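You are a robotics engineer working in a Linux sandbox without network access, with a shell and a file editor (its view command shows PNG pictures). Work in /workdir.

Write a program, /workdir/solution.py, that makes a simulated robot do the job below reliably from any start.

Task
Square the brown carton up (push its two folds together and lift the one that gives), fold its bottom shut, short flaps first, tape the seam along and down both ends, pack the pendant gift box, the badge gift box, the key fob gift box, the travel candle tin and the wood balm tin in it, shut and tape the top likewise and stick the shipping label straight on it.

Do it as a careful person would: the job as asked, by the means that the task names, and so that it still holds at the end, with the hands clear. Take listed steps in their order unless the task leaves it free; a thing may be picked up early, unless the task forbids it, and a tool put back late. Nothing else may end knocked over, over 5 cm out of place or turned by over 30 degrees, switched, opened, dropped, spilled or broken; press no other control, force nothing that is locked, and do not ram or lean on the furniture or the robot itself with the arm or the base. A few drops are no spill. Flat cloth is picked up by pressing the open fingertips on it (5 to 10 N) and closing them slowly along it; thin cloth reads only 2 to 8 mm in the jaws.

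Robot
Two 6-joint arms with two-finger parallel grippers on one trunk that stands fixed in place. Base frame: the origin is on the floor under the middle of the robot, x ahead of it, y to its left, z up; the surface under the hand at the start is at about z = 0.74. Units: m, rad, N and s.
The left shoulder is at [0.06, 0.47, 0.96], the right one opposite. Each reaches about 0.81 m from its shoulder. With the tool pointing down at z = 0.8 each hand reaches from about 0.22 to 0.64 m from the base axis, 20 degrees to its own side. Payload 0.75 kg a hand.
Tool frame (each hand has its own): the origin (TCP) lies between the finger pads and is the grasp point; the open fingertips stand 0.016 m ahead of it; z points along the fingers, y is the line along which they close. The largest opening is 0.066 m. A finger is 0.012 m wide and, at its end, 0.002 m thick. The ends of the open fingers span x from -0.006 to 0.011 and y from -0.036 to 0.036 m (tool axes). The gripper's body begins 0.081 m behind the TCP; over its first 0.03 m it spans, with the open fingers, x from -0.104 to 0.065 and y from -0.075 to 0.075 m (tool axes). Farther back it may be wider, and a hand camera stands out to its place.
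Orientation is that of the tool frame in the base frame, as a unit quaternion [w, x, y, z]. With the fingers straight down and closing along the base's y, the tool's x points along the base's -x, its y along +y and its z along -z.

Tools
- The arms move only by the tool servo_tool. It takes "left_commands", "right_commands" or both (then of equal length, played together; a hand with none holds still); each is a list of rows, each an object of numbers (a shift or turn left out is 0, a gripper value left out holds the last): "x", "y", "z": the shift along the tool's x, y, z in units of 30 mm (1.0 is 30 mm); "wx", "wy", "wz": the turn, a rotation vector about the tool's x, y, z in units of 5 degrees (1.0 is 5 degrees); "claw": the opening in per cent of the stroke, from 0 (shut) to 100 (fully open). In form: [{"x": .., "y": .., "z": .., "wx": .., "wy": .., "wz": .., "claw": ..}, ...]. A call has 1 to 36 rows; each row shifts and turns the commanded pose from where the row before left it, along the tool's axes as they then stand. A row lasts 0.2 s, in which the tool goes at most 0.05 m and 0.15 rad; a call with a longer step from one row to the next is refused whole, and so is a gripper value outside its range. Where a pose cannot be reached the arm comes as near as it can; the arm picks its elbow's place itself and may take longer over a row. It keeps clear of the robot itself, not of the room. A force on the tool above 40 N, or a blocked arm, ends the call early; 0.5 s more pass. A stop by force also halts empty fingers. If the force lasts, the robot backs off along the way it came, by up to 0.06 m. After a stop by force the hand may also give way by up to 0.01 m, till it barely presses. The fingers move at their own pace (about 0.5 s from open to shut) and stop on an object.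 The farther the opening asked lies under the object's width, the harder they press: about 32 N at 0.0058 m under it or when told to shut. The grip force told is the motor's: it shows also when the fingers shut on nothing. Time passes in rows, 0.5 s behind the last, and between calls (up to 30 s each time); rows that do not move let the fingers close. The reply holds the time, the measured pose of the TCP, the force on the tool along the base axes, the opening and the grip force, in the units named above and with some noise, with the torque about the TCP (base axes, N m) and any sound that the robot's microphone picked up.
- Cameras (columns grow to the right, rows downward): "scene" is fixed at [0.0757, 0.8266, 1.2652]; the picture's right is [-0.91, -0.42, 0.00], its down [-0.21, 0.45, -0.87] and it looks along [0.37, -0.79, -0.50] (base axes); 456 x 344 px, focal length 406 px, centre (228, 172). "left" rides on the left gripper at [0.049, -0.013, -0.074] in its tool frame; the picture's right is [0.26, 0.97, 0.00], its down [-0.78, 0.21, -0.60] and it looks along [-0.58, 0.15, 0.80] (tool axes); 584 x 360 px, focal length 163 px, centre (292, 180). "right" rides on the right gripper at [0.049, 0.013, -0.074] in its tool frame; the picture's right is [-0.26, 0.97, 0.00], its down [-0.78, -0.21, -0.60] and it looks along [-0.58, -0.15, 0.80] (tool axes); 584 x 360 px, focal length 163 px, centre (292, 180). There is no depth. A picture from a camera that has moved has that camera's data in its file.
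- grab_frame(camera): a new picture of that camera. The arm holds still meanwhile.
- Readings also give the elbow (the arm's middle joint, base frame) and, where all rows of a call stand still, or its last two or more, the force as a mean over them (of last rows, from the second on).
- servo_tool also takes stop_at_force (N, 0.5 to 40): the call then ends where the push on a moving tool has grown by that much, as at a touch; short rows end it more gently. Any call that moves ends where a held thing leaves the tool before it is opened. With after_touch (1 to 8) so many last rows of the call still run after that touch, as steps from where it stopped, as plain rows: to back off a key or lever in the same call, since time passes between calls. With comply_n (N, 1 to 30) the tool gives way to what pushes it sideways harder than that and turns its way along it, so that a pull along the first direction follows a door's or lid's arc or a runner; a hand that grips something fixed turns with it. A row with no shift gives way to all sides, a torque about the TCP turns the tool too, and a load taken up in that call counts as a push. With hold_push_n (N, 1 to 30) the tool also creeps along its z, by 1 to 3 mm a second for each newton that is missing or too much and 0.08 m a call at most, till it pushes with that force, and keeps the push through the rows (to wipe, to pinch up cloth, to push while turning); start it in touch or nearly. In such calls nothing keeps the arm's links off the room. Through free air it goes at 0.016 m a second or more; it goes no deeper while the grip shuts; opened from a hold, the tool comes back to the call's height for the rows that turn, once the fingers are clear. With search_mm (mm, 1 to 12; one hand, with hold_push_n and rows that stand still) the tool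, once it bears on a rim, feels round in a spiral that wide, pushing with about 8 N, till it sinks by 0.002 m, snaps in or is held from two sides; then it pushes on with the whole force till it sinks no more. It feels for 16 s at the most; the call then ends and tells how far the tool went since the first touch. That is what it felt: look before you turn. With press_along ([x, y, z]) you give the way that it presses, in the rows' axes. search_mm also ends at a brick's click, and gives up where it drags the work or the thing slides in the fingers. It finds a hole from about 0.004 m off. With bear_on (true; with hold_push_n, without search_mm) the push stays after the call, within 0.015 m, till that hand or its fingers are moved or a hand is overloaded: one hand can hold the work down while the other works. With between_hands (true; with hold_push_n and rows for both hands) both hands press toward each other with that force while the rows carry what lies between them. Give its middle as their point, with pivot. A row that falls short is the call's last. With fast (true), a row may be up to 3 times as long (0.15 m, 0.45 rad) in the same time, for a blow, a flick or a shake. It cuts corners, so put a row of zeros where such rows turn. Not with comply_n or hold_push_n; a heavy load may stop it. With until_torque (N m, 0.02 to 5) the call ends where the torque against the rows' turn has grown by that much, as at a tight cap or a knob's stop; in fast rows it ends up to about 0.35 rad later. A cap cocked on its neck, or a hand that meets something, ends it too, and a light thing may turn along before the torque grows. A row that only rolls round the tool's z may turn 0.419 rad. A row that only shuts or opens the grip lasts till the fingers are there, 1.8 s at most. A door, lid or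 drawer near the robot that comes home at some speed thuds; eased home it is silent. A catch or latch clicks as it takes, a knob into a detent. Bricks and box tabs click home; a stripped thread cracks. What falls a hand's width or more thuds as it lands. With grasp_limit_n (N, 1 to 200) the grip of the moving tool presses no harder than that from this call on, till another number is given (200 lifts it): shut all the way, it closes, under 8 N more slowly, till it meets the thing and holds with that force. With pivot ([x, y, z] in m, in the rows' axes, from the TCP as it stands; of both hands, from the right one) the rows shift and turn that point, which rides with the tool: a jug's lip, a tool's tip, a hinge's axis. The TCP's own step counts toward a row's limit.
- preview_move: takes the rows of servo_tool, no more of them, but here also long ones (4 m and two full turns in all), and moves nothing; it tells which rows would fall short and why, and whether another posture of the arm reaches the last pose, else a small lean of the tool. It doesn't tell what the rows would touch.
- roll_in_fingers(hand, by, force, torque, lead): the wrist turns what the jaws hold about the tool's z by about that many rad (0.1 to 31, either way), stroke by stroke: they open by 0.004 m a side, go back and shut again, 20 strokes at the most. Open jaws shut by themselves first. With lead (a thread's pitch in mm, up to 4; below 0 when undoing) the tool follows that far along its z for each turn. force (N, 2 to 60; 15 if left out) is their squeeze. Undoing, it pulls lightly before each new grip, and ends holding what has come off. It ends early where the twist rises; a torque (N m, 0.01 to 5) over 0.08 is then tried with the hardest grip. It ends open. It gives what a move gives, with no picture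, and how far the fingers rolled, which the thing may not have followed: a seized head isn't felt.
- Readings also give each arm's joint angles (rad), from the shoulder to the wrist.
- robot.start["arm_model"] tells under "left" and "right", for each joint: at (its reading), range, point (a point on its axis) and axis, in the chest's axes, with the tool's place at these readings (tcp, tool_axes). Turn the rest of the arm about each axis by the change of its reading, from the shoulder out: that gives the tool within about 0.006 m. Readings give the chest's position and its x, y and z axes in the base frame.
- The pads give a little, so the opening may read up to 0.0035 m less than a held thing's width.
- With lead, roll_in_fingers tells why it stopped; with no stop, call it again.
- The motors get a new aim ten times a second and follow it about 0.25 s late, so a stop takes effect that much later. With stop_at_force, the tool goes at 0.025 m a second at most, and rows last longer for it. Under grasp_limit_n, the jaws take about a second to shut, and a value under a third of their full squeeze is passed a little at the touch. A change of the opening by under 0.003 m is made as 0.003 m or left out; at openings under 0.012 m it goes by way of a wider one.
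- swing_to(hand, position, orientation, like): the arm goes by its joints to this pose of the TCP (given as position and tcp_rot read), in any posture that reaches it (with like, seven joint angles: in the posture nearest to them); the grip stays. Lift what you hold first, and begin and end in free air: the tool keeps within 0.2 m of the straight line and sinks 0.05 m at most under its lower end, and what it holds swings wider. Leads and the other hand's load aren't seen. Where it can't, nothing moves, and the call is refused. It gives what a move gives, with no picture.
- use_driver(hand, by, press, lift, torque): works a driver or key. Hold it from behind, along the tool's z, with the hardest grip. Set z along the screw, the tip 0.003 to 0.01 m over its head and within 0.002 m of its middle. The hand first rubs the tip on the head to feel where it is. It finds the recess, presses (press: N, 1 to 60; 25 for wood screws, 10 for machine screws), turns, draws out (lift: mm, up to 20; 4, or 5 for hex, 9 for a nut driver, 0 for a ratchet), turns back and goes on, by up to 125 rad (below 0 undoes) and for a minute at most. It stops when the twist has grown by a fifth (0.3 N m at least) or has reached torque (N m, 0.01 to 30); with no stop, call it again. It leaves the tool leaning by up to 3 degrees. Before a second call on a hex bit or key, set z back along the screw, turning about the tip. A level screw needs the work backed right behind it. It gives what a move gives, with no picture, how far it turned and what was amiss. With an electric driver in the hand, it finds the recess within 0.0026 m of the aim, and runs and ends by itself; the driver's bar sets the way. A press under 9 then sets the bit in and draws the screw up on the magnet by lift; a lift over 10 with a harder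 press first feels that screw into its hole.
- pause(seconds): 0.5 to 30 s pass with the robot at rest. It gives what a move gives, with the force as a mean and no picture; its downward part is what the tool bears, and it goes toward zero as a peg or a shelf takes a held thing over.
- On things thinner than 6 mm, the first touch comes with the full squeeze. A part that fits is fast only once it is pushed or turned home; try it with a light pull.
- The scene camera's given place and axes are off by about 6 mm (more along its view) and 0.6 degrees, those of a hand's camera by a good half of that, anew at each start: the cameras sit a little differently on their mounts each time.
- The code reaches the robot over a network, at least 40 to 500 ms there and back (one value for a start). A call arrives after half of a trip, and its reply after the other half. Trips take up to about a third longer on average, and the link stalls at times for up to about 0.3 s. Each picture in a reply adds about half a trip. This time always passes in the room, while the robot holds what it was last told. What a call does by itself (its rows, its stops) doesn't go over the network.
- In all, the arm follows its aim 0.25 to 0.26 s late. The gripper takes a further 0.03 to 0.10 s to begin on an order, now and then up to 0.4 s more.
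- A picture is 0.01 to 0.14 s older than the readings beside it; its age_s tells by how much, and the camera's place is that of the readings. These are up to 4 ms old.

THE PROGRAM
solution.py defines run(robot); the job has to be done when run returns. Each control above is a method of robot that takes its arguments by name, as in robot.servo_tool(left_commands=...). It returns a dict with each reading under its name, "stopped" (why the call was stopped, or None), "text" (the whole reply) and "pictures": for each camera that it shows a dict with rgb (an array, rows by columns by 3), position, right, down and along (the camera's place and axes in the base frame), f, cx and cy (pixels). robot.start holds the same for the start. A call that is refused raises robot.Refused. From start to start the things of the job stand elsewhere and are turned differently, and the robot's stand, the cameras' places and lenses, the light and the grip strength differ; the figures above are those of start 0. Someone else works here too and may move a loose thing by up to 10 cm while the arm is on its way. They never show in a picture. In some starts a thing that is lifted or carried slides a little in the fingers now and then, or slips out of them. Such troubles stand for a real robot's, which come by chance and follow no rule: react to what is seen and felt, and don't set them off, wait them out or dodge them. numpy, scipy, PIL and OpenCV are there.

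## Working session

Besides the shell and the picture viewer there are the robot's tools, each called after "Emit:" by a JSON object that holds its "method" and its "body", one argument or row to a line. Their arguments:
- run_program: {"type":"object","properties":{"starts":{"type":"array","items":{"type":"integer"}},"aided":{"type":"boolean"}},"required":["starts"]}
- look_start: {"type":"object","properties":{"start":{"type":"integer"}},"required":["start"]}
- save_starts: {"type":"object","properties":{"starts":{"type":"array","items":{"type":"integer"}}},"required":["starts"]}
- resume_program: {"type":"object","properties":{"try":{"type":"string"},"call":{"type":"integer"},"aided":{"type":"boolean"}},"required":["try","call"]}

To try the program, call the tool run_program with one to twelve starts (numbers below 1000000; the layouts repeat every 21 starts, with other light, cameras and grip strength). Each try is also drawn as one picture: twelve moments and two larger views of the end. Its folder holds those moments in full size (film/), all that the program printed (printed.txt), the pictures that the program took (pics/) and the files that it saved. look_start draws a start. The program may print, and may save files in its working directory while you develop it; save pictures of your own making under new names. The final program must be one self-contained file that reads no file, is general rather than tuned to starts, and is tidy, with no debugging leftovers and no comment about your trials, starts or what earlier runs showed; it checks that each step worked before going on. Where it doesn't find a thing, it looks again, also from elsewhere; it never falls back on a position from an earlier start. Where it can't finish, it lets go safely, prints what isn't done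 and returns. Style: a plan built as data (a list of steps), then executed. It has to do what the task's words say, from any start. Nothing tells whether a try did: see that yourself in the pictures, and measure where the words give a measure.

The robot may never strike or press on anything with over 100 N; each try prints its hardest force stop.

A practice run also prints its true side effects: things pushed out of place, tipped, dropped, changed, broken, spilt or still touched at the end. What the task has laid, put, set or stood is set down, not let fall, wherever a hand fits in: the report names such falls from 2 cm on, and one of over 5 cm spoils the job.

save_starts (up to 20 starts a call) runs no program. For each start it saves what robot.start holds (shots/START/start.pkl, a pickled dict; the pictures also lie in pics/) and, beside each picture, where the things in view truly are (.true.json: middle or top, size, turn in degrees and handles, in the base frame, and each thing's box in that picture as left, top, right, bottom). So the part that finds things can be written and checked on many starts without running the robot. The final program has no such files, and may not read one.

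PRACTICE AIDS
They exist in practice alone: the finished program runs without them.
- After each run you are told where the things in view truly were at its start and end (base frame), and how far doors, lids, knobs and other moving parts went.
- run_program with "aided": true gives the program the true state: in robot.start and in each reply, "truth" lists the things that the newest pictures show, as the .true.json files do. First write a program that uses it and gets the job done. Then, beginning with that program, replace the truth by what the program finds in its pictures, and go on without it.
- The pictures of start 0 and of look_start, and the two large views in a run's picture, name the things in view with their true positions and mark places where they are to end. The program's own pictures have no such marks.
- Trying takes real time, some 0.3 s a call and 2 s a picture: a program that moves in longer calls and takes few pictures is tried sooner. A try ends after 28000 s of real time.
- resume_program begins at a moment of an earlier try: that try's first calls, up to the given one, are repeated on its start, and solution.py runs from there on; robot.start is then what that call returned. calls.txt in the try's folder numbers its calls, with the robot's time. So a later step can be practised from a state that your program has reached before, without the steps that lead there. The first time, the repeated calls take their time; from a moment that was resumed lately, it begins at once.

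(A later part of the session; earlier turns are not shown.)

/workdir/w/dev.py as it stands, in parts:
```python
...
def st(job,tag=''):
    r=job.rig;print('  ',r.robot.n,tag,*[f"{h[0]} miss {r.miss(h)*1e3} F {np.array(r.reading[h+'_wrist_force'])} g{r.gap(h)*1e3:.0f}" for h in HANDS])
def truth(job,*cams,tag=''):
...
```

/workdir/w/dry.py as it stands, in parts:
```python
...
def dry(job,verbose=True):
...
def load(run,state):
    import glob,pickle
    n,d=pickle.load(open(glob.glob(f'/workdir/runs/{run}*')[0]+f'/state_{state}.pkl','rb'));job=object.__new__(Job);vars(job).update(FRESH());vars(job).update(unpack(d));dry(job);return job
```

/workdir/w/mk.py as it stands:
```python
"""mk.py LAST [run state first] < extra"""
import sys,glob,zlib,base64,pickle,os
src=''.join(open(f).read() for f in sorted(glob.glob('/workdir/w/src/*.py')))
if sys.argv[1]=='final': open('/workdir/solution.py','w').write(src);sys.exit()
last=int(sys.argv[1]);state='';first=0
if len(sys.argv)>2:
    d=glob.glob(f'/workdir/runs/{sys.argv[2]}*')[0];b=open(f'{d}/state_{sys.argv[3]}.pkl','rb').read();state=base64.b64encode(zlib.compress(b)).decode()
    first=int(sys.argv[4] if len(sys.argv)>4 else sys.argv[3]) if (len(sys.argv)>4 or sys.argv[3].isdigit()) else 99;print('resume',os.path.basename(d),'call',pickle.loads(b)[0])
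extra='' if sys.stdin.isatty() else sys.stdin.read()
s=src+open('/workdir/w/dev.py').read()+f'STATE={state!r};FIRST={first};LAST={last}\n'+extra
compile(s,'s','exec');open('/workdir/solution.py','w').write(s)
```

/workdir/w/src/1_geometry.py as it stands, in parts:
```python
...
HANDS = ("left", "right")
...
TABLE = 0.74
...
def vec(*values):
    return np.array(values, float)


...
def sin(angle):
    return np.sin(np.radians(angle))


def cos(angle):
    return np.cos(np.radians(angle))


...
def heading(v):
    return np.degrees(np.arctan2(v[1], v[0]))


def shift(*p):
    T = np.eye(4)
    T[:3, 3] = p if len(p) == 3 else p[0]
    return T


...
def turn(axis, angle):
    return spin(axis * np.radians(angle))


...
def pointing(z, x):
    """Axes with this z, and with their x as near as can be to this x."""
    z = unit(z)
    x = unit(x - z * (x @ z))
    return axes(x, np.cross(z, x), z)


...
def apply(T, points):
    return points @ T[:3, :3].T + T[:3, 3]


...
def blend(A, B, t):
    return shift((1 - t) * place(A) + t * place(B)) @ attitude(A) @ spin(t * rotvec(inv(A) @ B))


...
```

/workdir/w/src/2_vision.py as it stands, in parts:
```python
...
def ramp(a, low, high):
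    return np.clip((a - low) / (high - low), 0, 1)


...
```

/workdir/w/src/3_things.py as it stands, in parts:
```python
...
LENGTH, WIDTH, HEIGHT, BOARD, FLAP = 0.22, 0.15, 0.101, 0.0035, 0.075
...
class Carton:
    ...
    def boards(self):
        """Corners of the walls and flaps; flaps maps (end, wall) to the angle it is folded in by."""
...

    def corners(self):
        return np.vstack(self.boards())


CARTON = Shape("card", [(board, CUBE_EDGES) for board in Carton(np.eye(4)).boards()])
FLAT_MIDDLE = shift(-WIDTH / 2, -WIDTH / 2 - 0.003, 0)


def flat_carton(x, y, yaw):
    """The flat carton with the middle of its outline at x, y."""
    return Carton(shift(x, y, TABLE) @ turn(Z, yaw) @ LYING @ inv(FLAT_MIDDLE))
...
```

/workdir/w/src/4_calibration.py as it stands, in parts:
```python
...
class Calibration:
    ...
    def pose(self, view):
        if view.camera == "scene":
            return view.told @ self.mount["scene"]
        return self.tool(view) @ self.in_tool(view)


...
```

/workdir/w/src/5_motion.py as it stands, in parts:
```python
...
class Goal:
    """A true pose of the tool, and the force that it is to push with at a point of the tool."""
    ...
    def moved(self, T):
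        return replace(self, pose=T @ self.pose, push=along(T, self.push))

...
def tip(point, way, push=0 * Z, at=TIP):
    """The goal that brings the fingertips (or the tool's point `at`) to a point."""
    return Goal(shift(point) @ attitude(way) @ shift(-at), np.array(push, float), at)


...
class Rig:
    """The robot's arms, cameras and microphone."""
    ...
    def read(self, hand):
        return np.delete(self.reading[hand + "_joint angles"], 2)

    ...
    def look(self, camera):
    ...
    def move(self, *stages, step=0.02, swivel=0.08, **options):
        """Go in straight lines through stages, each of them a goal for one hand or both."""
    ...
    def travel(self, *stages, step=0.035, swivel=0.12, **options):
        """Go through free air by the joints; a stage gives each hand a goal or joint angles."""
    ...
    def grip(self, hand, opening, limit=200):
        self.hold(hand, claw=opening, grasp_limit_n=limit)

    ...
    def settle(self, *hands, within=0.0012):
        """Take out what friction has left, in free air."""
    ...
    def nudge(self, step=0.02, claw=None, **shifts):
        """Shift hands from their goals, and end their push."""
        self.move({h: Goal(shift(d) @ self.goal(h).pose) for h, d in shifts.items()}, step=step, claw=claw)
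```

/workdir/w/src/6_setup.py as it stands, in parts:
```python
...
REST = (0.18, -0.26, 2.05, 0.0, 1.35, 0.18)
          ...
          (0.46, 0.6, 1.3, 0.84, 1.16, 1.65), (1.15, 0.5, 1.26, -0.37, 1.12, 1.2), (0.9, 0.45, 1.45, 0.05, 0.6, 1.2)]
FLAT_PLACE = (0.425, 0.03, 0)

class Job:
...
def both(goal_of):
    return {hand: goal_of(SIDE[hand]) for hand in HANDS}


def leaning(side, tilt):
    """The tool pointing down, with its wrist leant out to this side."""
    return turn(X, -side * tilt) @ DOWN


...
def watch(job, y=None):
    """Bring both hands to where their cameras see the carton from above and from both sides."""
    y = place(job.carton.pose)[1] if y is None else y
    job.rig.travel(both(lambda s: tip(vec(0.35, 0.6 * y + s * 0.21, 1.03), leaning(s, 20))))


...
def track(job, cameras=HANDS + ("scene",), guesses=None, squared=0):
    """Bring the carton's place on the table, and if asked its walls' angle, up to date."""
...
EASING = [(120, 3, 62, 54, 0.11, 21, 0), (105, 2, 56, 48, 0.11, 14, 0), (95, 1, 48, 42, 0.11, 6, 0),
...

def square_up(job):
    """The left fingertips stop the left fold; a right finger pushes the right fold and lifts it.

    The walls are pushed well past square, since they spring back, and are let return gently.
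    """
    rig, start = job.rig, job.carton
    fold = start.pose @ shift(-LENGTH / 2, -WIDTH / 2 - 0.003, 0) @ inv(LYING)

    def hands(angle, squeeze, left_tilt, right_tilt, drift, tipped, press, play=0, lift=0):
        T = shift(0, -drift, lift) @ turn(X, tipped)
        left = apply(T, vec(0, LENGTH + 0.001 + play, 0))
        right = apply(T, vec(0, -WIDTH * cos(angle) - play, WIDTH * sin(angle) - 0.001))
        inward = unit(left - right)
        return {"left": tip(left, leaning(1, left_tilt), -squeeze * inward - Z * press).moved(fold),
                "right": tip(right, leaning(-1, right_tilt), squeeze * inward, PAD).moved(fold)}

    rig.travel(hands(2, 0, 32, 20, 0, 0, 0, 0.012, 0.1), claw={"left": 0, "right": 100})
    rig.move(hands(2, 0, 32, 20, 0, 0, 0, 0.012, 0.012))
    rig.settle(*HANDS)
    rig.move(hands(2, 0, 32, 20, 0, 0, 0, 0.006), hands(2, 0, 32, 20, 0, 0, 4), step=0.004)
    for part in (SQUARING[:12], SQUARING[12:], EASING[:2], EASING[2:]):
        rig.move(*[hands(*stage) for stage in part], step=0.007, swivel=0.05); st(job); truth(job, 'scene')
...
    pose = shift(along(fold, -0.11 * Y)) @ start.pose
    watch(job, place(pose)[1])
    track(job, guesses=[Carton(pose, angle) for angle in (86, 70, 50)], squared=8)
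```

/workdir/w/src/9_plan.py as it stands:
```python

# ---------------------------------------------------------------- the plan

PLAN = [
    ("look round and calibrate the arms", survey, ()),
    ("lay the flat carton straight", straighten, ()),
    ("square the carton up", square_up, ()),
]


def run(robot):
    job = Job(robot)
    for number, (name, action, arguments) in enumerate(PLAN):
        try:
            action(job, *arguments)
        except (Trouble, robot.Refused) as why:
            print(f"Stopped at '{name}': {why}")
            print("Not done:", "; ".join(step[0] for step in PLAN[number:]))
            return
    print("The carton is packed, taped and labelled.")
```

Emit:
{"method": "resume_program", "body": {
  "try": "050_start14",
  "call": 33,
  "aided": true
}}

```text
start 14: the program ran to its end; ended at 120 s after 22 calls; force stops 0; side effects: none; picture: runs/055_start14/film.png
truly, at the start (base frame, m): brown carton middle [0.425, 0.105, 0.742], turned -90.0 degrees; pendant gift box middle [0.31, 0.295, 0.753], turned -86.0 degrees; brown carton inside top [0.38, 0.105, 0.818], turned -90.0 degrees; badge gift box middle [0.315, 0.39, 0.756], turned -96.0 degrees; key fob gift box middle [0.395, 0.3, 0.751], turned -93.0 degrees; travel candle tin middle [0.405, 0.4, 0.759], turned -90.0 degrees; wood balm tin middle [0.435, -0.39, 0.752], turned -90.0 degrees; shipping label middle [0.54, 0.34, 0.815], turned -90.0 degrees; brown carton back bottom flap middle [0.336, -0.045, 0.751], turned to 0.0 degrees (shut 90.0, open 0.0); brown carton right bottom flap middle [0.34, -0.08, 0.744], turned to -0.0 degrees (shut 90.0, open 0.0); brown carton front bottom flap middle [0.336, 0.105, 0.742], turned to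 0.0 degrees (shut 90.0, open 0.0); brown carton back wall middle [0.425, -0.045, 0.751], turned to 178.0 degrees (shut 90.0, open 0.0); brown carton left bottom flap middle [0.34, 0.14, 0.748], turned to 0.0 degrees (shut 90.0, open 0.0); brown carton left wall middle [0.425, 0.14, 0.748], turned to 2.0 degrees (shut 90.0, open 0.0); brown carton back top flap middle [0.514, -0.045, 0.751], turned to 0.0 degrees (shut 90.0, open 0.0); label feeder middle [0.566, 0.34, 0.777], turned -90.0 degrees
truly, at the end (base frame, m): brown carton middle [0.431, -0.009, 0.742], turned -90.0 degrees; pendant gift box middle [0.31, 0.295, 0.753], turned -86.0 degrees; brown carton inside top [0.387, -0.009, 0.818], turned -90.0 degrees; badge gift box middle [0.315, 0.39, 0.756], turned -96.0 degrees; key fob gift box middle [0.395, 0.3, 0.751], turned -93.0 degrees; travel candle tin middle [0.405, 0.4, 0.759], turned -90.0 degrees; wood balm tin middle [0.435, -0.39, 0.752], turned -90.0 degrees; shipping label middle [0.54, 0.34, 0.815], turned -90.0 degrees; brown carton back bottom flap middle [0.342, -0.044, 0.891], turned to 0.0 degrees (shut 90.0, open 0.0); brown carton right bottom flap middle [0.346, -0.138, 0.816], turned to -0.0 degrees (shut 90.0, open 0.0); brown carton back wall middle [0.431, -0.044, 0.891], turned to 103.6 degrees (shut 90.0, open 0.0); brown carton right wall middle [0.431, -0.138, 0.816], turned to 76.4 degrees (shut 90.0, open 0.0); brown carton left bottom flap middle [0.346, 0.086, 0.817], turned to 0.0 degrees (shut 90.0, open 0.0); brown carton left wall middle [0.431, 0.086, 0.817], turned to 76.4 degrees (shut 90.0, open 0.0); brown carton back top flap middle [0.52, -0.043, 0.891], turned to 0.0 degrees (shut 90.0, open 0.0); brown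 carton right top flap middle [0.516, -0.138, 0.816], turned to -0.0 degrees (shut 90.0, open 0.0)
truly, parts that move: brown carton back bottom flap turns from 90 (shut) to 0 (open) degrees: 0 at the start, 0 to 0 on the way, 0 at the end; brown carton right bottom flap turns from 90 (shut) to 0 (open) degrees: -0 at the start, -0 to -0 on the way, -0 at the end; brown carton front bottom flap turns from 90 (shut) to 0 (open) degrees: 0 at the start, 0 to 0 on the way, 0 at the end; brown carton back wall turns from 90 (shut) to 0 (open) degrees: 178 at the start, 45 to 178 on the way, 103.6 at the end; brown carton left bottom flap turns from 90 (shut) to 0 (open) degrees: 0 at the start, 0 to 0 on the way, 0 at the end; brown carton left wall turns from 90 (shut) to 0 (open) degrees: 2 at the start, 2 to 135 on the way, 76.4 at the end; brown carton back top flap turns from 90 (shut) to 0 (open) degrees: 0 at the start, 0 to 0 on the way, 0 at the end; brown carton left top flap turns from 90 (shut) to 0 (open) degrees: 0 at the start, 0 to 0 on the way, -0 at the end
   41  l miss [10.3 11.6 -1. ] F [-4.4 11.7  1.9] g0 r miss [ 6.4 -3.5  8.8] F [ 6.3 -2.3  5.3] g66
   >> 42  front [0.435, 0.006, 0.746] yaw 0.0 tilt 2 est [424.1 106.9 742. ] 0.2 2 wall 62.4
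   43  l miss [ 0.5  2.3 -1.8] F [ 2.2  4.8 -1.1] g0 r miss [ 2.7  5.1 15.5] F [-2.9 -7.4  9.2] g65
   >> 44  front [0.434, -0.012, 0.788] yaw 0.0 tilt 25 est [424.1 106.9 742. ] 0.2 2 wall 135.0
   45  l miss [-2.3 -3.8  2. ] F [-5.4  4.3  2.5] g0 r miss [-3.9 10.7 15.1] F [-2.6  0.3  4.8] g65
   >> 46  front [0.429, -0.013, 0.769] yaw 0.0 tilt 15 est [424.1 106.9 742. ] 0.2 2 wall 110.1
   47  l miss [ 0.7 -0.6  0.9] F [-5.4  3.8  4.4] g0 r miss [-2.8  9.2 15.6] F [-4.  -0.7  6.4] g65
   >> 48  c [430.   -7.6 818.9] yaw -0.4 est-true [ -5.9 114.5  -0.9] [0.1 0.  0.6] wall 90.5
   49  l miss [-0.5 -1.  -0.3] F [ 0.9  0.3 -6. ] g0 r miss [-3.   8.6 17.6] F [0.8 2.8 8.5] g65
   >> 50  c [429.9 -19.5 817.6] yaw -0.5 est-true [ -5.8 126.4   0.4] [-1.8 -0.4  0.7] wall 82.8
      match [ 7.3 -2.9  0.2 -9.5] [0.2 0.7 0.2 0.3] 653 0.97
[2] square the carton up: done, call 55, t 118.3
   >> 55  front [0.431, -0.009, 0.742] yaw 0.0 tilt 0 est [431.8  -6.  742. ] 0.5 77 wall 76.4
```

```bash
cd /workdir; python3 - <<'E'
s=open('w/src/6_setup.py').read()
s=s.replace('''        reach, out = WIDTH - 0.012 * ramp(angle, 35, 60), 0.003 * ramp(angle, 35, 60) * vec(0, -sin(angle), -cos(angle))
''','').replace("vec(0, -reach * cos(angle) - play, reach * sin(angle) - 0.001) + out)","vec(0, -WIDTH * cos(angle) - play, WIDTH * sin(angle) - 0.001))")
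s=s.replace("(88, 0, 44, 38, 0.11, 1, 0), (80, 0, 42, 36, 0.11, 1, 0)]","(88, 0, 44, 38, 0.11, 1, 0)]")
s=s.replace("EASING[:2], EASING[2:4], EASING[4:])","EASING[:2], EASING[2:])")
s=s.replace('''    rig.move(hands(*EASING[-1], 0.012), hands(*EASING[-1], 0.03, 0.13))
''','''    rig.nudge(right=vec(0, -0.006, 0.015), step=0.003)
    rig.nudge(left=vec(0, 0.015, 0), right=vec(0, -0.02, 0.02), step=0.008)
    rig.nudge(left=vec(0, 0.03, 0.13), right=vec(0, -0.02, 0.05))
''')
open('w/src/6_setup.py','w').write(s)
E
python3 w/mk.py 2 050_start14 2 </dev/null
```

```text
resume 050_start14 call 33
```

Emit:
{"method": "resume_program", "body": {
  "try": "050_start14",
  "call": 33,
  "aided": true
}}

```text
start 14: the program ran to its end; ended at 122 s after 22 calls; force stops 0; side effects: none; picture: runs/056_start14/film.png
truly, at the start (base frame, m): brown carton middle [0.425, 0.105, 0.742], turned -90.0 degrees; pendant gift box middle [0.31, 0.295, 0.753], turned -86.0 degrees; brown carton inside top [0.38, 0.105, 0.818], turned -90.0 degrees; badge gift box middle [0.315, 0.39, 0.756], turned -96.0 degrees; key fob gift box middle [0.395, 0.3, 0.751], turned -93.0 degrees; travel candle tin middle [0.405, 0.4, 0.759], turned -90.0 degrees; wood balm tin middle [0.435, -0.39, 0.752], turned -90.0 degrees; shipping label middle [0.54, 0.34, 0.815], turned -90.0 degrees; brown carton back bottom flap middle [0.336, -0.045, 0.751], turned to 0.0 degrees (shut 90.0, open 0.0); brown carton right bottom flap middle [0.34, -0.08, 0.744], turned to -0.0 degrees (shut 90.0, open 0.0); brown carton front bottom flap middle [0.336, 0.105, 0.742], turned to 0.0 degrees (shut 90.0, open 0.0); brown carton back wall middle [0.425, -0.045, 0.751], turned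 to 178.0 degrees (shut 90.0, open 0.0); brown carton left bottom flap middle [0.34, 0.14, 0.748], turned to 0.0 degrees (shut 90.0, open 0.0); brown carton left wall middle [0.425, 0.14, 0.748], turned to 2.0 degrees (shut 90.0, open 0.0); brown carton back top flap middle [0.514, -0.045, 0.751], turned to 0.0 degrees (shut 90.0, open 0.0); label feeder middle [0.566, 0.34, 0.777], turned -90.0 degrees
truly, at the end (base frame, m): brown carton middle [0.428, -0.009, 0.742], turned -90.0 degrees; pendant gift box middle [0.31, 0.295, 0.753], turned -86.0 degrees; brown carton inside top [0.383, -0.008, 0.818], turned -90.0 degrees; badge gift box middle [0.315, 0.39, 0.756], turned -96.0 degrees; key fob gift box middle [0.395, 0.3, 0.751], turned -93.0 degrees; travel candle tin middle [0.405, 0.4, 0.759], turned -90.0 degrees; wood balm tin middle [0.435, -0.39, 0.752], turned -90.0 degrees; shipping label middle [0.54, 0.34, 0.815], turned -90.0 degrees; brown carton back bottom flap middle [0.339, -0.029, 0.894], turned to 0.0 degrees (shut 90.0, open 0.0); brown carton right bottom flap middle [0.342, -0.13, 0.817], turned to -0.0 degrees (shut 90.0, open 0.0); brown carton back wall middle [0.428, -0.03, 0.894], turned to 98.3 degrees (shut 90.0, open 0.0); brown carton right wall middle [0.427, -0.131, 0.818], turned to 81.7 degrees (shut 90.0, open 0.0); brown carton left bottom flap middle [0.344, 0.093, 0.818], turned to 0.0 degrees (shut 90.0, open 0.0); brown carton left wall middle [0.429, 0.093, 0.818], turned to 81.7 degrees (shut 90.0, open 0.0); brown carton right top flap middle [0.512, -0.132, 0.817], turned to -0.0 degrees (shut 90.0, open 0.0); brown carton back top flap middle [0.517, -0.031, 0.894], turned to 0.0 degrees (shut 90.0, open 0.0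)
truly, parts that move: brown carton back bottom flap turns from 90 (shut) to 0 (open) degrees: 0 at the start, 0 to 0 on the way, 0 at the end; brown carton right bottom flap turns from 90 (shut) to 0 (open) degrees: -0 at the start, -0 to -0 on the way, -0 at the end; brown carton front bottom flap turns from 90 (shut) to 0 (open) degrees: 0 at the start, 0 to 0.1 on the way, 0.1 at the end; brown carton back wall turns from 90 (shut) to 0 (open) degrees: 178 at the start, 45 to 178 on the way, 98.3 at the end; brown carton left bottom flap turns from 90 (shut) to 0 (open) degrees: 0 at the start, 0 to 0 on the way, 0 at the end; brown carton left wall turns from 90 (shut) to 0 (open) degrees: 2 at the start, 2 to 135 on the way, 81.7 at the end; brown carton back top flap turns from 90 (shut) to 0 (open) degrees: 0 at the start, 0 to 0 on the way, 0 at the end; brown carton left top flap turns from 90 (shut) to 0 (open) degrees: 0 at the start, 0 to 0 on the way, 0 at the end
   41  l miss [1.4 1.1 1.3] F [-4.9  7.4  3.3] g0 r miss [0.8 1.4 2.5] F [ 6.2  1.1 -0.1] g66
   >> 42  front [0.427, -0.004, 0.747] yaw 0.0 tilt 3 est [424.1 106.9 742. ] 0.2 2 wall 68.4
   43  l miss [ 0.3  2.8 -1.9] F [ 2.4  4.4 -0.7] g0 r miss [ 3.7 -1.3  6.1] F [-5.  -9.3  5.2] g66
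   >> 44  front [0.43, -0.011, 0.788] yaw 0.0 tilt 25 est [424.1 106.9 742. ] 0.2 2 wall 135.0
   45  l miss [-2.5 -3.7  1.5] F [-4.9  3.2  2.5] g0 r miss [-2.4  5.8  5. ] F [ 0.6  0.7 -2.4] g66
   >> 46  front [0.426, -0.012, 0.769] yaw 0.0 tilt 15 est [424.1 106.9 742. ] 0.2 2 wall 108.4
   47  l miss [-0.1 -0.4  1.4] F [-4.1  3.5  3. ] g0 r miss [1.4 0.8 5.5] F [-1.5 -1.8 -3.2] g66
   >> 48  c [428.  -11.4 818.7] yaw -0.4 est-true [ -3.9 118.3  -0.7] [-0.6 -0.   0.7] wall 88.0
      match [ 3.9 -3.1 -0.2 -4.5] [0.2 0.7 0.2 0.4] 613 0.98
[2] square the carton up: done, call 55, t 120.2
   >> 55  c [427.8 -21.  817.8] yaw -0.4 est-true [ 0.6 14.8  0.2] [-1.9  0.   0.4] wall 81.7
```

```bash
cd /workdir; for r in 027 028 029 030; do echo "== $r"; sed -n '/^def run/,$p' runs/${r}_start14/solution.py | cut -c1-260 | head -30; grep '>>' runs/${r}_start14/printed.txt | cut -c1-150 | tail -14; done
```

```text
== 027
def run(robot):
    b=Bot(robot);c,M=cpose(b)
    by(b,left=[0,.03,.08],right=[0,-.04,.03],step=.02,quiet=True)
    cam=-Y
    b.go(**ends(c+Z*.07,M,-.04,tilt=20,cam=cam),claw={'left':80,'right':80},quiet=True)
    G=ends(c,M,-.015,tilt=20,cam=cam);b.go(**G,quiet=True);st(b)
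    b.go(**ends(c,M,.014,tilt=20,cam=cam),step=.008,quiet=True);st(b);cpose(b)
    c1=A(.42,0,.91)
    b.go(**ends(c*A(1,1,0)+Z*.90,M,.014,tilt=20,cam=cam),step=.015,quiet=True);st(b);cpose(b)
    path(b,[ends(c1,Ry(p)@M0,.014,tilt=20*np.cos(rad(p)),cam=cam) for p in range(0,91,6)],quiet=True);st(b);cpose(b)
    M=Ry(90)@M0;c=A(.42,0,.868)
    b.go(**ends(c,M,.014,cam=cam),step=.008,quiet=True);st(b);cpose(b)
    b.go(**ends(c,M,-.03,cam=cam),step=.008,quiet=True);st(b);c,M=cpose(b)
    rim=c[2]+.047
    def S(a,r,t,off=.004):
        G={}
        for h,s in(('left',1),('right',-1)):
            l=M[:,0]*s;p=c*A(1,1,0)+Z*rim+l*(.11-r*np.sin(rad(a))+off*np.cos(rad(a)))+Z*(r*np.cos(rad(a))+off*np.sin(rad(a)))
            G[h]=tip(p,Rv(np.cross(Z,l)*rad(t))@Rz(deg(np.arctan2(-M[0,0],M[1,0])))@DOWN)
        return G
    b.go(**S(-20,.06,60),claw={'left':0,'right':0},quiet=True);st(b)
    path(b,[S(a,.055,60-a*.35) for a in range(-10,91,10)],quiet=True,step=.01);st(b);cpose(b)
    path(b,[S(a,.05,28-(a-90)*.25) for a in range(90,141,10)],quiet=True,step=.01);st(b);cpose(b)
    path(b,[S(a,.05,25) for a in range(130,40,-10)],quiet=True,step=.01);st(b);cpose(b)
   >> 1 c [0.413 0.003 0.819] l [0.04 1.   0.02] h [ 1.   -0.04  0.  ] wall 85.8 
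   >> 6 c [0.412 0.003 0.841] l [ 0.06  0.99 -0.14] h [ 1.   -0.07 -0.02] wall 54.7 
   >> 8 c [0.42  0.035 0.815] l [-0.03  1.    0.06] h [ 1.    0.03 -0.01] wall 76.1 
   >> 10 c [0.399 0.039 0.808] l [-0.07  0.99  0.11] h [1.   0.07 0.  ] wall 61.8 
   >> 12 c [0.394 0.059 0.786] l [-0.04  0.98  0.19] h [ 1.    0.04 -0.  ] wall 39.1 
   >> 14 c [0.394 0.079 0.786] l [-0.05  0.98  0.19] h [ 1.    0.05 -0.  ] wall 39.7 
   >> 17 c [0.395 0.172 0.799] l [-0.06  0.97  0.24] h [1.   0.06 0.01] wall 46.7 
   >> 19 c [0.392 0.187 0.786] l [-0.    0.92  0.39] h [ 1.    0.03 -0.06] wall 29.2 
   >> 21 c [0.391 0.202 0.799] l [-0.04  0.97  0.24] h [1.   0.04 0.01] wall 46.1 
== 028
def run(robot):
    b=Bot(robot);c,M=cpose(b);M=Rz(deg(np.arctan2(M[1,2],M[0,2])))@M0
    by(b,left=[0,.03,.08],right=[0,-.04,.03],step=.02,quiet=True)
    k=dict(w=.018,up=-.012)
    b.go(**ends(c+Z*.07,M,-.04,**k),claw={'left':100,'right':100},quiet=True)
    G=ends(c,M,-.015,**k);b.go(**G,quiet=True);st(b)
    b.go(**ends(c,M,.012,**k),step=.008,quiet=True);st(b);cpose(b)
    c1=A(.42,0,.91)
    b.go(**ends(c*A(1,1,0)+Z*.90,M,.012,**k),step=.015,quiet=True);st(b);cpose(b)
    path(b,[ends(c1,Ry(p)@M0,.012,**k) for p in range(0,91,6)],quiet=True);st(b);c,M=cpose(b)
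    if c[2]<.88: return
    M=Ry(90)@M0;c=A(.42,0,.868-(c[2]-.91)-.008)
    b.go(**ends(c,M,.012,**k),step=.008,quiet=True);st(b);cpose(b)
    b.go(**ends(c,M,-.03,**k),step=.008,quiet=True);st(b);c,M=cpose(b)
    S=lambda *a: shorts(c,M,*a)
    b.go(**ends(c+Z*.1,M,-.04,tilt=-20,**k),quiet=True)
    b.go(**S(-20,.06,60),claw={'left':0,'right':0},quiet=True);st(b)
    path(b,[S(a,.055,60-a*.35) for a in range(-10,91,10)],quiet=True,step=.01);st(b);cpose(b)
    path(b,[S(a,.05,28-(a-90)*.25) for a in range(90,141,10)],quiet=True,step=.01);st(b);cpose(b)
    path(b,[S(a,.05,25) for a in range(130,40,-10)],quiet=True,step=.01);st(b);cpose(b)
   >> 1 c [0.413 0.003 0.819] l [0.03 1.   0.02] h [ 1.   -0.03 -0.  ] wall 85.8 
   >> 6 c [0.426 0.005 0.819] l [ 0.05  1.   -0.  ] h [ 1.   -0.05 -0.  ] wall 90.4 
   >> 8 c [0.429 0.006 0.89 ] l [0.04 1.   0.  ] h [ 1.   -0.04 -0.01] wall 89.9 
   >> 10 c [0.417 0.003 0.909] l [0.   1.   0.07] h [ 0.01  0.07 -1.  ] wall 90.5 
   >> 12 c [0.422 0.005 0.869] l [-0.01  1.   -0.03] h [-0.   -0.03 -1.  ] wall 89.0 
   >> 14 c [0.422 0.005 0.866] l [-0.01  1.    0.  ] h [ 0.  0. -1.] wall 88.8 
   >> 18 c [0.422 0.005 0.866] l [-0.01  1.   -0.  ] h [ 0. -0. -1.] wall 88.8 rb 85.6 lb 83.9
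   >> 20 c [0.415 0.005 0.866] l [-0.01  1.    0.  ] h [-0.  0. -1.] wall 88.8 rb 130.8 lb 133.3
   >> 22 c [0.416 0.006 0.866] l [-0.02  1.    0.  ] h [-0.  0. -1.] wall 88.7 lb 72.8 rb 71.8
== 029
def run(robot):
    b=Bot(robot);c,M=cpose(b)
    S=lambda *a,**k: longs(c,M,*a,**k)
    G=S(0,.11,dy=.04);b.go(**G,quiet=True)
    b.go(**S(-15,.11),quiet=True);b.go(**S(-20,.055),quiet=True);st(b)
    path(b,[S(a,.055) for a in range(-10,61,10)],quiet=True,step=.01);st(b);cpose(b)
    path(b,[S(a,.055) for a in range(70,96,5)],quiet=True,step=.01);st(b);cpose(b)
    path(b,[S(a,.055) for a in range(100,116,5)],quiet=True,step=.01);st(b);cpose(b)
    path(b,[S(a,.055,t=35,dy=.03) for a in range(120,136,5)],quiet=True,step=.01);st(b);cpose(b)
    path(b,[S(a,.055,dy=.03) for a in range(130,0,-10)],quiet=True,step=.01);st(b);cpose(b)
   >> 1 c [0.416 0.006 0.866] l [-0.02  1.    0.  ] h [-0.  0. -1.] wall 88.7 lb 72.8 rb 71.8
   >> 6 c [0.416 0.006 0.866] l [-0.01  1.   -0.  ] h [ 0.  0. -1.] wall 88.7 lb 72.8 rb 71.8 ft 2
   >> 8 c [0.416 0.006 0.866] l [-0.01  1.   -0.  ] h [ 0.  0. -1.] wall 88.7 lb 72.8 rb 71.8 ft 2
   >> 10 c [0.416 0.006 0.866] l [-0.01  1.    0.  ] h [-0.  0. -1.] wall 88.7 lb 72.8 rb 71.8 ft 2
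   >> 12 c [0.415 0.009 0.866] l [-0.01  1.    0.  ] h [-0.  0. -1.] wall 87.4 lb 77.8 rb 71.7 ft 1.7
   >> 14 c [0.413 0.009 0.866] l [0.02 1.   0.  ] h [-0.  0. -1.] wall 87.4 lb 79.8 rb 71.7 ft 1.2
== 030
def run(robot):
    b=Bot(robot);c,M=cpose(b)
    S=lambda *a,**k: longs(c,M,*a,**k)
    b.go(**S(0,.095,t=55,dy=.05),quiet=True);st(b)
    b.go(**S(-10,.095,t=55),quiet=True);b.go(**S(-17,.055,t=50),quiet=True);st(b);print(b.last['text'][:200])
    path(b,[S(a,.055) for a in range(-10,61,10)],quiet=True,step=.01);st(b);cpose(b)
    path(b,[S(a,.055) for a in range(70,96,5)],quiet=True,step=.01);st(b);cpose(b)
    path(b,[S(a,.055) for a in range(100,116,5)],quiet=True,step=.01);st(b);cpose(b)
    path(b,[S(a,.055,dy=.03) for a in range(110,0,-10)],quiet=True,step=.01);st(b);cpose(b)
    b.go(**S(0,.11,t=55,dy=.05),quiet=True)
    b.go(right=(A(.62,-.05,1.05),DOWN),left=b.cmd['left'],quiet=True);st(b);print(b.last['text'])
   >> 1 c [0.416 0.006 0.866] l [-0.01  1.    0.  ] h [-0.  0. -1.] wall 88.7 lb 72.8 rb 71.8
   >> 6 c [ 0.427 -0.021  0.866] l [ 0.25  0.97 -0.  ] h [ 0. -0. -1.] wall 89.9 bb 9.2 fb 9.2 lb 72.8 rb 72.2
   >> 8 c [ 0.436 -0.026  0.866] l [ 0.33  0.94 -0.  ] h [-0.  0. -1.] wall 90.3 fb 7.5 bb 7.3 lb 72.8 rb 72.1
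   >> 10 c [ 0.438 -0.029  0.866] l [ 0.37  0.93 -0.  ] h [-0.  0. -1.] wall 90.3 fb 7.3 bb 6.7 lb 72.8 rb 71.9
   >> 12 c [ 0.435 -0.027  0.867] l [0.41 0.91 0.  ] h [-0.  0. -1.] wall 90.5 fb 6.6 bb 7 lb 72.8 rb 71.8 ft 1.1
```

```bash
cd /workdir; for r in 031 032 033 034 036; do echo "== $r"; sed -n '/^def run/,$p' runs/${r}_start14/solution.py | cut -c1-230 | head -22; grep '>>' runs/${r}_start14/printed.txt | cut -c1-130 | tail -8; done
```

```text
== 031
def run(robot):
    b=Bot(robot);c,M=cpose(b)
    C=lambda *a,**k: crease(c,M,*a,**k);cl=lambda v:{'left':v,'right':v}
    b.go(**C(.016,.04),claw=cl(85),quiet=True);st(b)
    b.go(**C(.016,-.033),quiet=True,step=.01);st(b);cpose(b)
    b.go(**C(.010,-.033),claw=cl(45),quiet=True);st(b);cpose(b)
    b.go(**C(.005,-.033,t=4),claw=cl(28),quiet=True);st(b);print(b.gap('left'),b.last['left_grip_force']);cpose(b)
    b.go(**C(.004,-.033,t=2),claw=cl(18),quiet=True);st(b);print(b.gap('left'),b.last['left_grip_force']);cpose(b)
    b.go(**C(.016,-.03),claw=cl(85),quiet=True)
    b.go(**C(.016,.05),quiet=True,step=.015);st(b);cpose(b)
   >> 1 c [0.416 0.006 0.866] l [-0.01  1.    0.  ] h [-0.  0. -1.] wall 88.7 lb 72.8 rb 71.8
   >> 4 c [0.417 0.005 0.866] l [-0.01  1.   -0.  ] h [ 0. -0. -1.] wall 88.7 rb 104.1 lb 103.4
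   >> 6 c [0.419 0.006 0.866] l [-0.02  1.    0.  ] h [-0.  0. -1.] wall 88.6 rb 125.5 lb 126.5
   >> 8 c [0.414 0.01  0.867] l [-0.02  1.    0.  ] h [-0.  0. -1.] wall 89.2 lb 140.1 rb 151.6
   >> 10 c [0.414 0.008 0.867] l [-0.02  1.    0.01] h [-0.    0.01 -1.  ] wall 88.7 lb 154.7 rb 152.4
   >> 13 c [0.412 0.008 0.866] l [-0.02  1.   -0.  ] h [ 0. -0. -1.] wall 88.4 rb 85.1 lb 86.8
== 032
def run(robot):
    b=Bot(robot);c,M=cpose(b)
    S=lambda *a,**k: longs(c-Z*.012,M,*a,**k)
    b.go(**S(0,.11,t=55,dy=.05),quiet=True);st(b)
    b.go(**S(-10,.11,t=55),quiet=True);b.go(**S(-17,.06,t=50),quiet=True);st(b)
    path(b,[S(a,.06) for a in range(-10,41,10)],quiet=True,step=.01);st(b);cpose(b)
    path(b,[S(a,.055) for a in range(50,91,10)],quiet=True,step=.01);st(b);cpose(b)
    path(b,[S(a,.055) for a in range(95,106,5)],quiet=True,step=.01);st(b);cpose(b)
    path(b,[S(a,.06,dy=.03) for a in range(90,0,-10)],quiet=True,step=.01);st(b);cpose(b)
   >> 1 c [0.412 0.008 0.866] l [-0.02  1.   -0.  ] h [ 0. -0. -1.] wall 88.4 rb 85.1 lb 86.8
   >> 6 c [0.42  0.005 0.866] l [0.35 0.94 0.  ] h [ 0.  0. -1.] wall 91.7 fb 12 bb 9.6 rb 85.1 lb 86.7
   >> 8 c [ 0.445 -0.005  0.866] l [ 0.45  0.89 -0.  ] h [-0.01  0.   -1.  ] wall 91.9 fb 22.4 bb 90.3 rb 90 lb 90 ft -5
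   >> 10 c [ 0.451 -0.008  0.865] l [ 0.45  0.89 -0.  ] h [-0.01  0.   -1.  ] wall 91.9 fb 20.9 bb 90.3 rb 90 lb 90 ft -10.2
   >> 12 c [ 0.458 -0.004  0.866] l [ 0.54  0.84 -0.  ] h [-0. -0. -1.] wall 92.4 bb 50.8 fb 9.1 rb 87.5 lb 88.7
== 033
def run(robot):
    b=Bot(robot);c,M=cpose(b);g=dict(b.cmd);mid=(g['left'][0]+g['right'][0])/2
    c1=A(.41,-.055,.866);yaw=35;P=[]
    for t in np.linspace(0,1,9)[1:]:
        T=Rz(yaw*t);m=mid+(c1-c)*t+Z*.012*np.sin(np.pi*t)**.5;P.append({h:(m+T@(g[h][0]-mid),T@g[h][1]) for h in HANDS})
    path(b,P,quiet=True,step=.015);st(b)
    c,M=cpose(b);M=upside(yaw)
    cl=lambda v:{'left':v,'right':v}
    b.go(**crease(c,M,.016,-.02,t=10),claw=cl(85),quiet=True)
    b.go(**crease(c,M,.016,.04,t=15),quiet=True,step=.015);st(b);c,M=cpose(b)
    b.go(**crease(c,M,-.03,.11,t=25),claw=cl(0),quiet=True)
    yaw=deg(np.arctan2(-M[0,0],M[1,0]))
    S=lambda *a,**k: longs(c,yaw,*a,**k)
    b.go(**S(-15,.115),quiet=True);G=S(-25,.062);b.go(**G,quiet=True);fix(b,**G,n=1);st(b)
    D={h:b.cmd[h][0]-G[h][0] for h in HANDS};S2=lambda *a:{h:(g[0]+D[h]*A(0,0,1),g[1]) for h,g in S(*a).items()}
    path(b,[S2(a,.06) for a in range(-10,41,10)],quiet=True,step=.01);st(b);cpose(b)
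    path(b,[S2(a,.055) for a in range(50,101,10)],quiet=True,step=.01);st(b);cpose(b)
    path(b,[S2(a,.065) for a in range(90,20,-10)],quiet=True,step=.01);st(b);cpose(b)
    by(b,left=[-.05,.12,.05],right=[0,-.15,.08],step=.03,quiet=True)
    H=pickgun(b);b.pic('scene')
   >> 1 c [0.414 0.008 0.867] l [-0.02  1.    0.01] h [-0.    0.01 -1.  ] wall 88.7 lb 154.7 rb 152.4
   >> 3 c [ 0.41  -0.057  0.866] l [-0.59  0.81  0.  ] h [-0. -0. -1.] wall 89.5 lb 152.9 rb 152.9
   >> 6 c [ 0.407 -0.056  0.866] l [-0.58  0.82 -0.  ] h [ 0. -0. -1.] wall 89.4 rb 88.2 lb 90.1
   >> 12 c [ 0.411 -0.047  0.866] l [-0.52  0.86 -0.  ] h [ 0. -0. -1.] wall 87.4 bb 9.6 fb 24.4 lb 90 rb 88.1 bt 3.1
   >> 14 c [ 0.395 -0.058  0.866] l [-0.5   0.87 -0.  ] h [ 0. -0. -1.] wall 87.4 fb 90.3 bb 2.4 lb 90 rb 90
   >> 16 c [ 0.339 -0.095  0.866] l [-0.53  0.85  0.  ] h [-0. -0. -1.] wall 87.4 bb 1.5 fb 48.7 rb 89.1 lb 90 bt -1.1 ft 1.7
== 034
def run(robot):
    b=Bot(robot);c,M=cpose(b)
    C=lambda *a,**k: crease(c,M,*a,**k);cl=lambda v:{'left':v,'right':v}
    b.go(**C(.016,.04),claw=cl(85),quiet=True)
    b.go(**C(.016,-.048),quiet=True,step=.01)
    b.go(**C(.008,-.046,t=5),claw=cl(40),quiet=True)
    b.go(**C(.004,-.046,t=1),claw=cl(10),quiet=True);st(b);print(b.gap('left'),b.last['left_grip_force']);c,M=cpose(b)
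    g=dict(b.cmd);mid=(g['left'][0]+g['right'][0])/2
    c1=A(.41,-.055,.866);yaw=35;P=[]
    for t in np.linspace(0,1,9)[1:]:
        T=Rz(yaw*t);m=mid+(c1-c)*t+Z*.014*np.sin(np.pi*t)**.5;P.append({h:(m+T@(g[h][0]-mid),T@g[h][1]) for h in HANDS})
    path(b,P,quiet=True,step=.015);st(b)
    c,M=cpose(b);M=upside(yaw)
    b.go(**crease(c,M,.016,-.03,t=10),claw=cl(85),quiet=True)
    b.go(**crease(c,M,.016,.04,t=15),quiet=True,step=.015);st(b);c,M=cpose(b)
    b.go(**crease(c,M,-.03,.11,t=25),claw=cl(0),quiet=True)
    yaw=deg(np.arctan2(-M[0,0],M[1,0]))
    S=lambda *a,**k: longs(c,yaw,*a,**k)
    b.go(**S(-15,.115),quiet=True);G=S(-25,.062);b.go(**G,quiet=True);fix(b,**G,n=1);st(b)
    D={h:b.cmd[h][0]-G[h][0] for h in HANDS};S2=lambda *a:{h:(g[0]+D[h]*A(0,0,1),g[1]) for h,g in S(*a).items()}
    path(b,[S2(a,.06) for a in range(-10,41,10)],quiet=True,step=.01);st(b);cpose(b)
    path(b,[S2(a,.055) for a in range(50,101,10)],quiet=True,step=.01);st(b);cpose(b)
   >> 1 c [0.416 0.006 0.866] l [-0.01  1.    0.  ] h [-0.  0. -1.] wall 88.7 lb 72.8 rb 71.8
   >> 6 c [0.416 0.008 0.866] l [-0.02  1.    0.  ] h [-0.  0. -1.] wall 89.0 rb 172 lb 171.6
   >> 8 c [ 0.411 -0.059  0.866] l [-0.58  0.82  0.  ] h [-0. -0. -1.] wall 89.8 rb 172 lb 172
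   >> 11 c [ 0.411 -0.059  0.866] l [-0.57  0.82 -0.  ] h [ 0. -0. -1.] wall 89.7 rb 101.9 lb 101.6
   >> 17 c [ 0.418 -0.051  0.866] l [-0.55  0.84 -0.  ] h [ 0.  0. -1.] wall 87.4 fb 21.6 bb 11.6 lb 101.6 rb 101.8 bt 3.5
   >> 19 c [ 0.407 -0.059  0.866] l [-0.54  0.84 -0.  ] h [ 0.01  0.   -1.  ] wall 87.4 fb 90.6 bb 6.1 lb 101.6 rb 101.7
   >> 21 c [ 0.344 -0.099  0.866] l [-0.61  0.79 -0.  ] h [ 0.01 -0.   -1.  ] wall 87.4 bb 1.5 fb 48.5 rb 101.6 lb 101.6 bt -1.1
== 036
def run(robot):
    b=Bot(robot);c,M=cpose(b);yaw=35
    c,M=foldlongs(b,c,yaw);yaw=deg(np.arctan2(-M[0,0],M[1,0]))
    b.go(left=holdpose(c,yaw,.07,.075),right=(b.cmd['right'][0]+A(0,-.15,.06),b.cmd['right'][1]),claw={'left':85},quiet=True)
    fix(b,left=holdpose(c,yaw,.07,.07));D=b.cmd['left'][0]-holdpose(c,yaw,.07,.07)[0]
    for z in(.02,0,-.008,-.016):
        g=holdpose(c,yaw,.07,z);b.go(left=(g[0]+D*A(1,1,0),g[1]),step=.008,quiet=True);print(z,b.F('left'),tipat(b,'left')[2]);cpose(b)
    H=pickgun(b);b.pic('scene')
   >> 3 c [ 0.406 -0.068  0.866] l [-0.55  0.83 -0.  ] h [ 0. -0. -1.] wall 87.5 fb 40.9 bb 38.7 lb 101.6 rb 101.8
   >> 5 c [ 0.411 -0.063  0.866] l [-0.55  0.83  0.  ] h [-0.  0. -1.] wall 87.4 fb 90.6 bb 78.8 lb 101.6 rb 101.8 ft -3.2
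   >> 7 c [ 0.412 -0.064  0.866] l [-0.55  0.83 -0.  ] h [ 0. -0. -1.] wall 87.4 fb 90.6 bb 90.6 lb 101.6 rb 101.8 bt 5.3
   >> 9 c [ 0.406 -0.066  0.866] l [-0.55  0.83  0.  ] h [-0.  0. -1.] wall 87.4 fb 51 bb 48.3 lb 101.6 rb 101.8
   >> 13 c [ 0.406 -0.066  0.866] l [-0.55  0.83  0.  ] h [-0.  0. -1.] wall 87.4 lb 101.6 fb 63 bb 58.4 rb 101.8
   >> 15 c [ 0.406 -0.066  0.866] l [-0.55  0.83  0.  ] h [-0.  0. -1.] wall 87.4 lb 101.6 fb 73.8 bb 70.1 rb 101.8
   >> 17 c [ 0.406 -0.066  0.866] l [-0.55  0.84  0.01] h [-0.01  0.   -1.  ] wall 87.4 lb 101.6 fb 78.5 bb 75.4 rb 101.8
   >> 19 c [ 0.406 -0.066  0.866] l [-0.55  0.84  0.01] h [-0.01  0.   -1.  ] wall 87.4 lb 101.6 fb 85.1 bb 82.7 rb 101.8
```

```bash
cd /workdir; cat > w/src/7_carton.py <<'E'


# ---------------------------------------------------------------- turning and folding

STANDING = TABLE + 0.051 + FLAP
SEATED = TABLE + 0.051 + BOARD / 2
SHORT_RIM, LONG_RIM = 0.0475, 0.051


def level(x, y, z, yaw=0):
    return shift(x, y, z) @ turn(Z, yaw)


def roll(job, angle, grip, tilts, end):
    """Take the carton between both hands by its end walls, roll it forward and set it down at `end`.

    Each open hand has its fingertips apart across the carton's width, which keeps it square.
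    """
    rig, start = job.rig, job.carton.deck()
    first = turn(Y, 90 - angle)

    def hands(frame, t, play=0, squeeze=0):
        tilt = tilts[0] + t * (tilts[1] - tilts[0])
        return both(lambda s: tip(vec(grip[0], s * ((LENGTH + BOARD) / 2 + play), grip[1]),
                                  pointing(vec(sin(tilt), -s * cos(tilt), 0), -X), -s * squeeze * Y)
                    .moved(frame @ turn(Y, t * angle) @ first))

    def aloft(frame):
        return shift(0, 0, 0.908 - frame[2, 3]) @ frame

    rig.travel(hands(shift(0.11 * Z) @ start, 0, 0.035), claw=100)
    rig.move(hands(shift(0.03 * Z) @ start, 0, 0.018), hands(start, 0, 0.014))
    rig.settle(*HANDS)
    rig.move(hands(start, 0), hands(start, 0, 0, 9), step=0.004); st(job); truth(job, 'scene')
    rig.move(*[hands(blend(aloft(start), aloft(end), t), t, 0, 9) for t in np.linspace(0, 1, 13)], step=0.015); st(job); truth(job, 'scene')
    rig.move(hands(shift(0.012 * Z) @ end, 1, 0, 9), step=0.012)
    rig.move(hands(shift(-0.001 * Z) @ end, 1, 0, 9), step=0.004); st(job); truth(job, 'scene')
    rig.move(hands(end, 1, 0, 3), hands(end, 1, 0.004), hands(end, 1, 0.01), step=0.004)
    rig.move(hands(shift(0.02 * Z) @ end, 1, 0.025), hands(shift(0.12 * Z) @ end, 1, 0.045))
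    job.carton = replace(job.carton, pose=end @ turn(Y, angle) @ inv(start) @ job.carton.pose, squared=88)
    watch(job)
    track(job, squared=4)


def fold_short_flaps(job, to):
    """Push both short flaps in and crease them in the jaws, so that they stay in.

    While the hands hold the end walls they take the carton to `to`.
    """
    rig, deck = job.rig, job.carton.deck()
    up = job.carton.upper_end()

    def pushing(angle, radius, tilt, gap=0.003):
        inward, height = radius * sin(angle) - gap * cos(angle), radius * cos(angle) + gap * sin(angle)
        return both(lambda s: tip(vec(0, s * (LENGTH / 2 - inward), SHORT_RIM + height), leaning(s, tilt)).moved(deck))

    def astride(inward, height, tilt, frame=deck):
        return both(lambda s: tip(vec(0, s * (LENGTH / 2 - inward), SHORT_RIM + height), leaning(s, tilt)).moved(frame))

    rig.travel(pushing(-20, 0.1, 45), claw=0)
    rig.move(pushing(-15, 0.06, 55))
    rig.move(*[pushing(a, 0.055, 55 - 0.3 * a) for a in range(0, 91, 10)],
             *[pushing(a, 0.05, 28 - (a - 90) / 4) for a in range(100, 131, 10)], step=0.012); st(job); truth(job, 'scene')
    rig.move(*[pushing(a, 0.05, 22) for a in range(120, 50, -15)], astride(0.016, 0.045, 8))
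    rig.move(astride(0.016, 0.03, 8), claw=85)
    rig.move(astride(0.016, -0.042, 8), step=0.01)
    rig.move(astride(0.008, -0.042, 5), claw=40)
    rig.move(astride(0.004, -0.042, 2), claw=10); st(job); truth(job, 'scene')
    rig.move(astride(0.005, -0.042, 6), claw=22)
    rig.move(*[astride(0.005, -0.042 + 0.012 * sin(180 * t) ** 0.5, 6, blend(deck, to, t)) for t in np.linspace(0.05, 0.95, 10)],
             astride(0.005, -0.042, 6, to), step=0.015); st(job); truth(job, 'scene')
    rig.move(astride(0.016, -0.035, 10, to), claw=85)
    rig.move(astride(0.016, 0.03, 15, to), astride(-0.02, 0.11, 25, to), step=0.015)
    job.carton = replace(job.carton, pose=to @ inv(deck) @ job.carton.pose, flaps={**job.carton.flaps, (up, 1): 98, (up, 3): 98})
    watch(job)
    track(job, squared=3)
E
python3 - <<'E'
s=open('/workdir/w/src/3_things.py').read()
s=s.replace('''    def corners(self):
        return np.vstack(self.boards())
''','''    def corners(self):
        return np.vstack(self.boards())

    def deck(self):
        """Level axes in the carton's middle, with y along the seam and to the robot's left."""
        return shift(apply(self.pose, -X * WIDTH / 2 * cos(self.squared))) @ turn(Z, heading(self.pose[:3, 0]) - 90)

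    def upper_end(self):
        return 1 if self.pose[2, 2] > 0 else -1
''')
open('/workdir/w/src/3_things.py','w').write(s)
s=open('/workdir/w/src/9_plan.py').read()
s=s.replace('''square_up, ()),
''','''square_up, ()),
    ("stand it bottom up", roll, (90, (-0.012, 0.02), (5, 25), level(0.42, 0, STANDING))),
    ("fold the bottom's short flaps", fold_short_flaps, (level(0.45, -0.075, STANDING, 32),)),
''')
open('/workdir/w/src/9_plan.py','w').write(s)
s=open('/workdir/w/src/6_setup.py').read()
s=s.replace("FLAT_PLACE = (0.425, 0.03, 0)","FLAT_PLACE = (0.405, 0.03, 0)")
open('/workdir/w/src/6_setup.py','w').write(s)
E
python3 w/mk.py 4 056_start14 3 </dev/null; cat > /tmp/d.py <<'E'
exec(open('/workdir/w/dry.py').read())
job=load('056_start14',3)
for n,a,args in PLAN[3:]: print(n);a(job,*args)
print('flip');job.carton=replace(job.carton,pose=level(.41,0,STANDING)@inv(job.carton.deck())@job.carton.pose)
_p=Rig.play
def pl(s,t,*a,**k):
    _p(s,t,*a,**k);print('     ',*[f'{h} {t[h][-1][0].round(2).tolist()}' for h in t])
Rig.play=pl
roll(job,180,(-.02,0),(-15,42),level(.41,0,SEATED))
E
python3 /tmp/d.py; cat w/g.py | head -30; cat shots/14/pics/*right*.true.json | python3 -c "
import json,sys
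for t in json.load(sys.stdin): 
    if 'gun' in t['name']: print(t)"
```

```text
resume 056_start14 call 55
stand it bottom up
  line [873] left 7 rows to [418.  124.6 838. ] q [0.41, 0.83, 1.94, 2.04, 1.4, -1.24] low 0.760 right 7 rows to [ 418.1 -159.3  838. ] q [0.32, 0.82, 1.99, 1.95, 1.44, -1.26] low 0.760
  line [875] left 5 rows to [418.  110.6 838. ] q [0.44, 0.84, 1.92, 2.07, 1.38, -1.23] low 0.760 right 5 rows to [ 418.1 -145.3  838. ] q [0.35, 0.82, 1.97, 1.99, 1.43, -1.25] low 0.760
fold the bottom's short flaps
  line [903] hands 0.045
  line [905] hands 0.041
  line [906] hands 0.058
  line [907] hands 0.058
  line [908] hands 0.064
  line [909] hands 0.062
  line [913] hands 0.065
import sys,glob;sys.path.insert(0,'/workdir/w')
from base import *
from rect import proj
from mont import mont
out=pickle.load(open(sorted(glob.glob('/workdir/runs/*/g.pkl'))[-1],'rb'));ims=[]
for k,(c,(p,R)) in enumerate(out):
    res=0.0004;us=np.arange(-.13,.11,res);zs=np.arange(-.22,.04,res);U,W=np.meshgrid(us,zs)
    P=p+U[...,None]*R[:,0 if k==0 else 1]+W[...,None]*R[:,2]
    uv=proj(c,P).astype(np.float32)-.5;im=cv2.remap((255*(c['rgb'][...,::-1]/255.)**.55).astype(np.uint8),uv[...,0],uv[...,1],cv2.INTER_CUBIC)
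    for u in np.arange(-.12,.11,.02):
        i=int((u+.13)/res);im[::4,i]=(255,0,0);cv2.putText(im,'%d'%round(u*1000),(i-12,25),0,.4,(0,0,255),1)
    for z in np.arange(-.2,.03,.02):
        i=int((z+.22)/res);im[i,::4]=(255,0,0);cv2.putText(im,'%d'%round(z*1000),(0,i),0,.4,(0,0,255),1)
    ims.append(im)
mont(ims,'/workdir/w/a.png',3,1)Traceback (most recent call last):
  File "/tmp/d.py", line 3, in <module>
    for n,a,args in PLAN[3:]: print(n);a(job,*args)
                                       ~^^^^^^^^^^^
  File "/workdir/solution.py", line 914, in fold_short_flaps
    rig.move(astride(0.016, 0.03, 15, to), astride(-0.02, 0.11, 25, to), step=0.015)
    ~~~~~~~~^^^^^^^^^^^^^^^^^^^^^^^^^^^^^^^^^^^^^^^^^^^^^^^^^^^^^^^^^^^^^^^^^^^^^^^^
  File "/workdir/solution.py", line 635, in move
    track.append((self.arms[hand].solve(goal.pose, q), goal))
                  ~~~~~~~~~~~~~~~~~~~~~^^^^^^^^^^^^^^
  File "/workdir/solution.py", line 540, in solve
    raise Trouble(f"the {self.hand} arm cannot reach {place(pose).round(2)}")
solution.Trouble: the right arm cannot reach [ 0.5 -0.2  1. ]
Traceback (most recent call last):
  File "<string>", line 4, in <module>
    if 'gun' in t['name']: print(t)
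                ~^^^^^^^^
TypeError: string indices must be integers, not 'str'
```

```bash
cd /workdir; python3 - <<'E'
import json,glob
d=json.load(open(glob.glob('shots/14/pics/*right*.true.json')[0]))
for t in (d if isinstance(d,list) else next(v for v in d.values() if isinstance(v,list))):
    if 'gun' in t['name']: print(t)
E
python3 w/mk.py -1 056_start14 3 <<'E'
def aimcam(h,cam,target,x):
    v=rig0.look(h) if 0 else None
    R=pointing(vec(*target)-vec(*cam),x)@turn(Y,20);return Goal(shift(vec(*cam))@R@shift(-.049,0,.074))
def extra(job):
    rig=job.rig;rig.travel({'left':REST},claw=100)
    for cam,tg,x in (((.44,-.30,1.0),(.45,-.29,.77),-X),((.52,-.29,.96),(.54,-.29,.77),-X),((.36,-.31,.95),(.38,-.30,.77),-X),((.44,-.47,.90),(.46,-.29,.77),Z),((.54,-.44,.88),(.54,-.29,.77),Z),((.3,-.38,.93),(.45,-.29,.77),-X)):
        try: rig.travel({'right':aimcam('right',cam,tg,x)},claw=100);rig.look('right');print(rig.robot.T.get('red tape gun'))
        except Trouble as e: print(e)
    rig.travel({'right':REST})
E
```

```text
resume 056_start14 call 55
```

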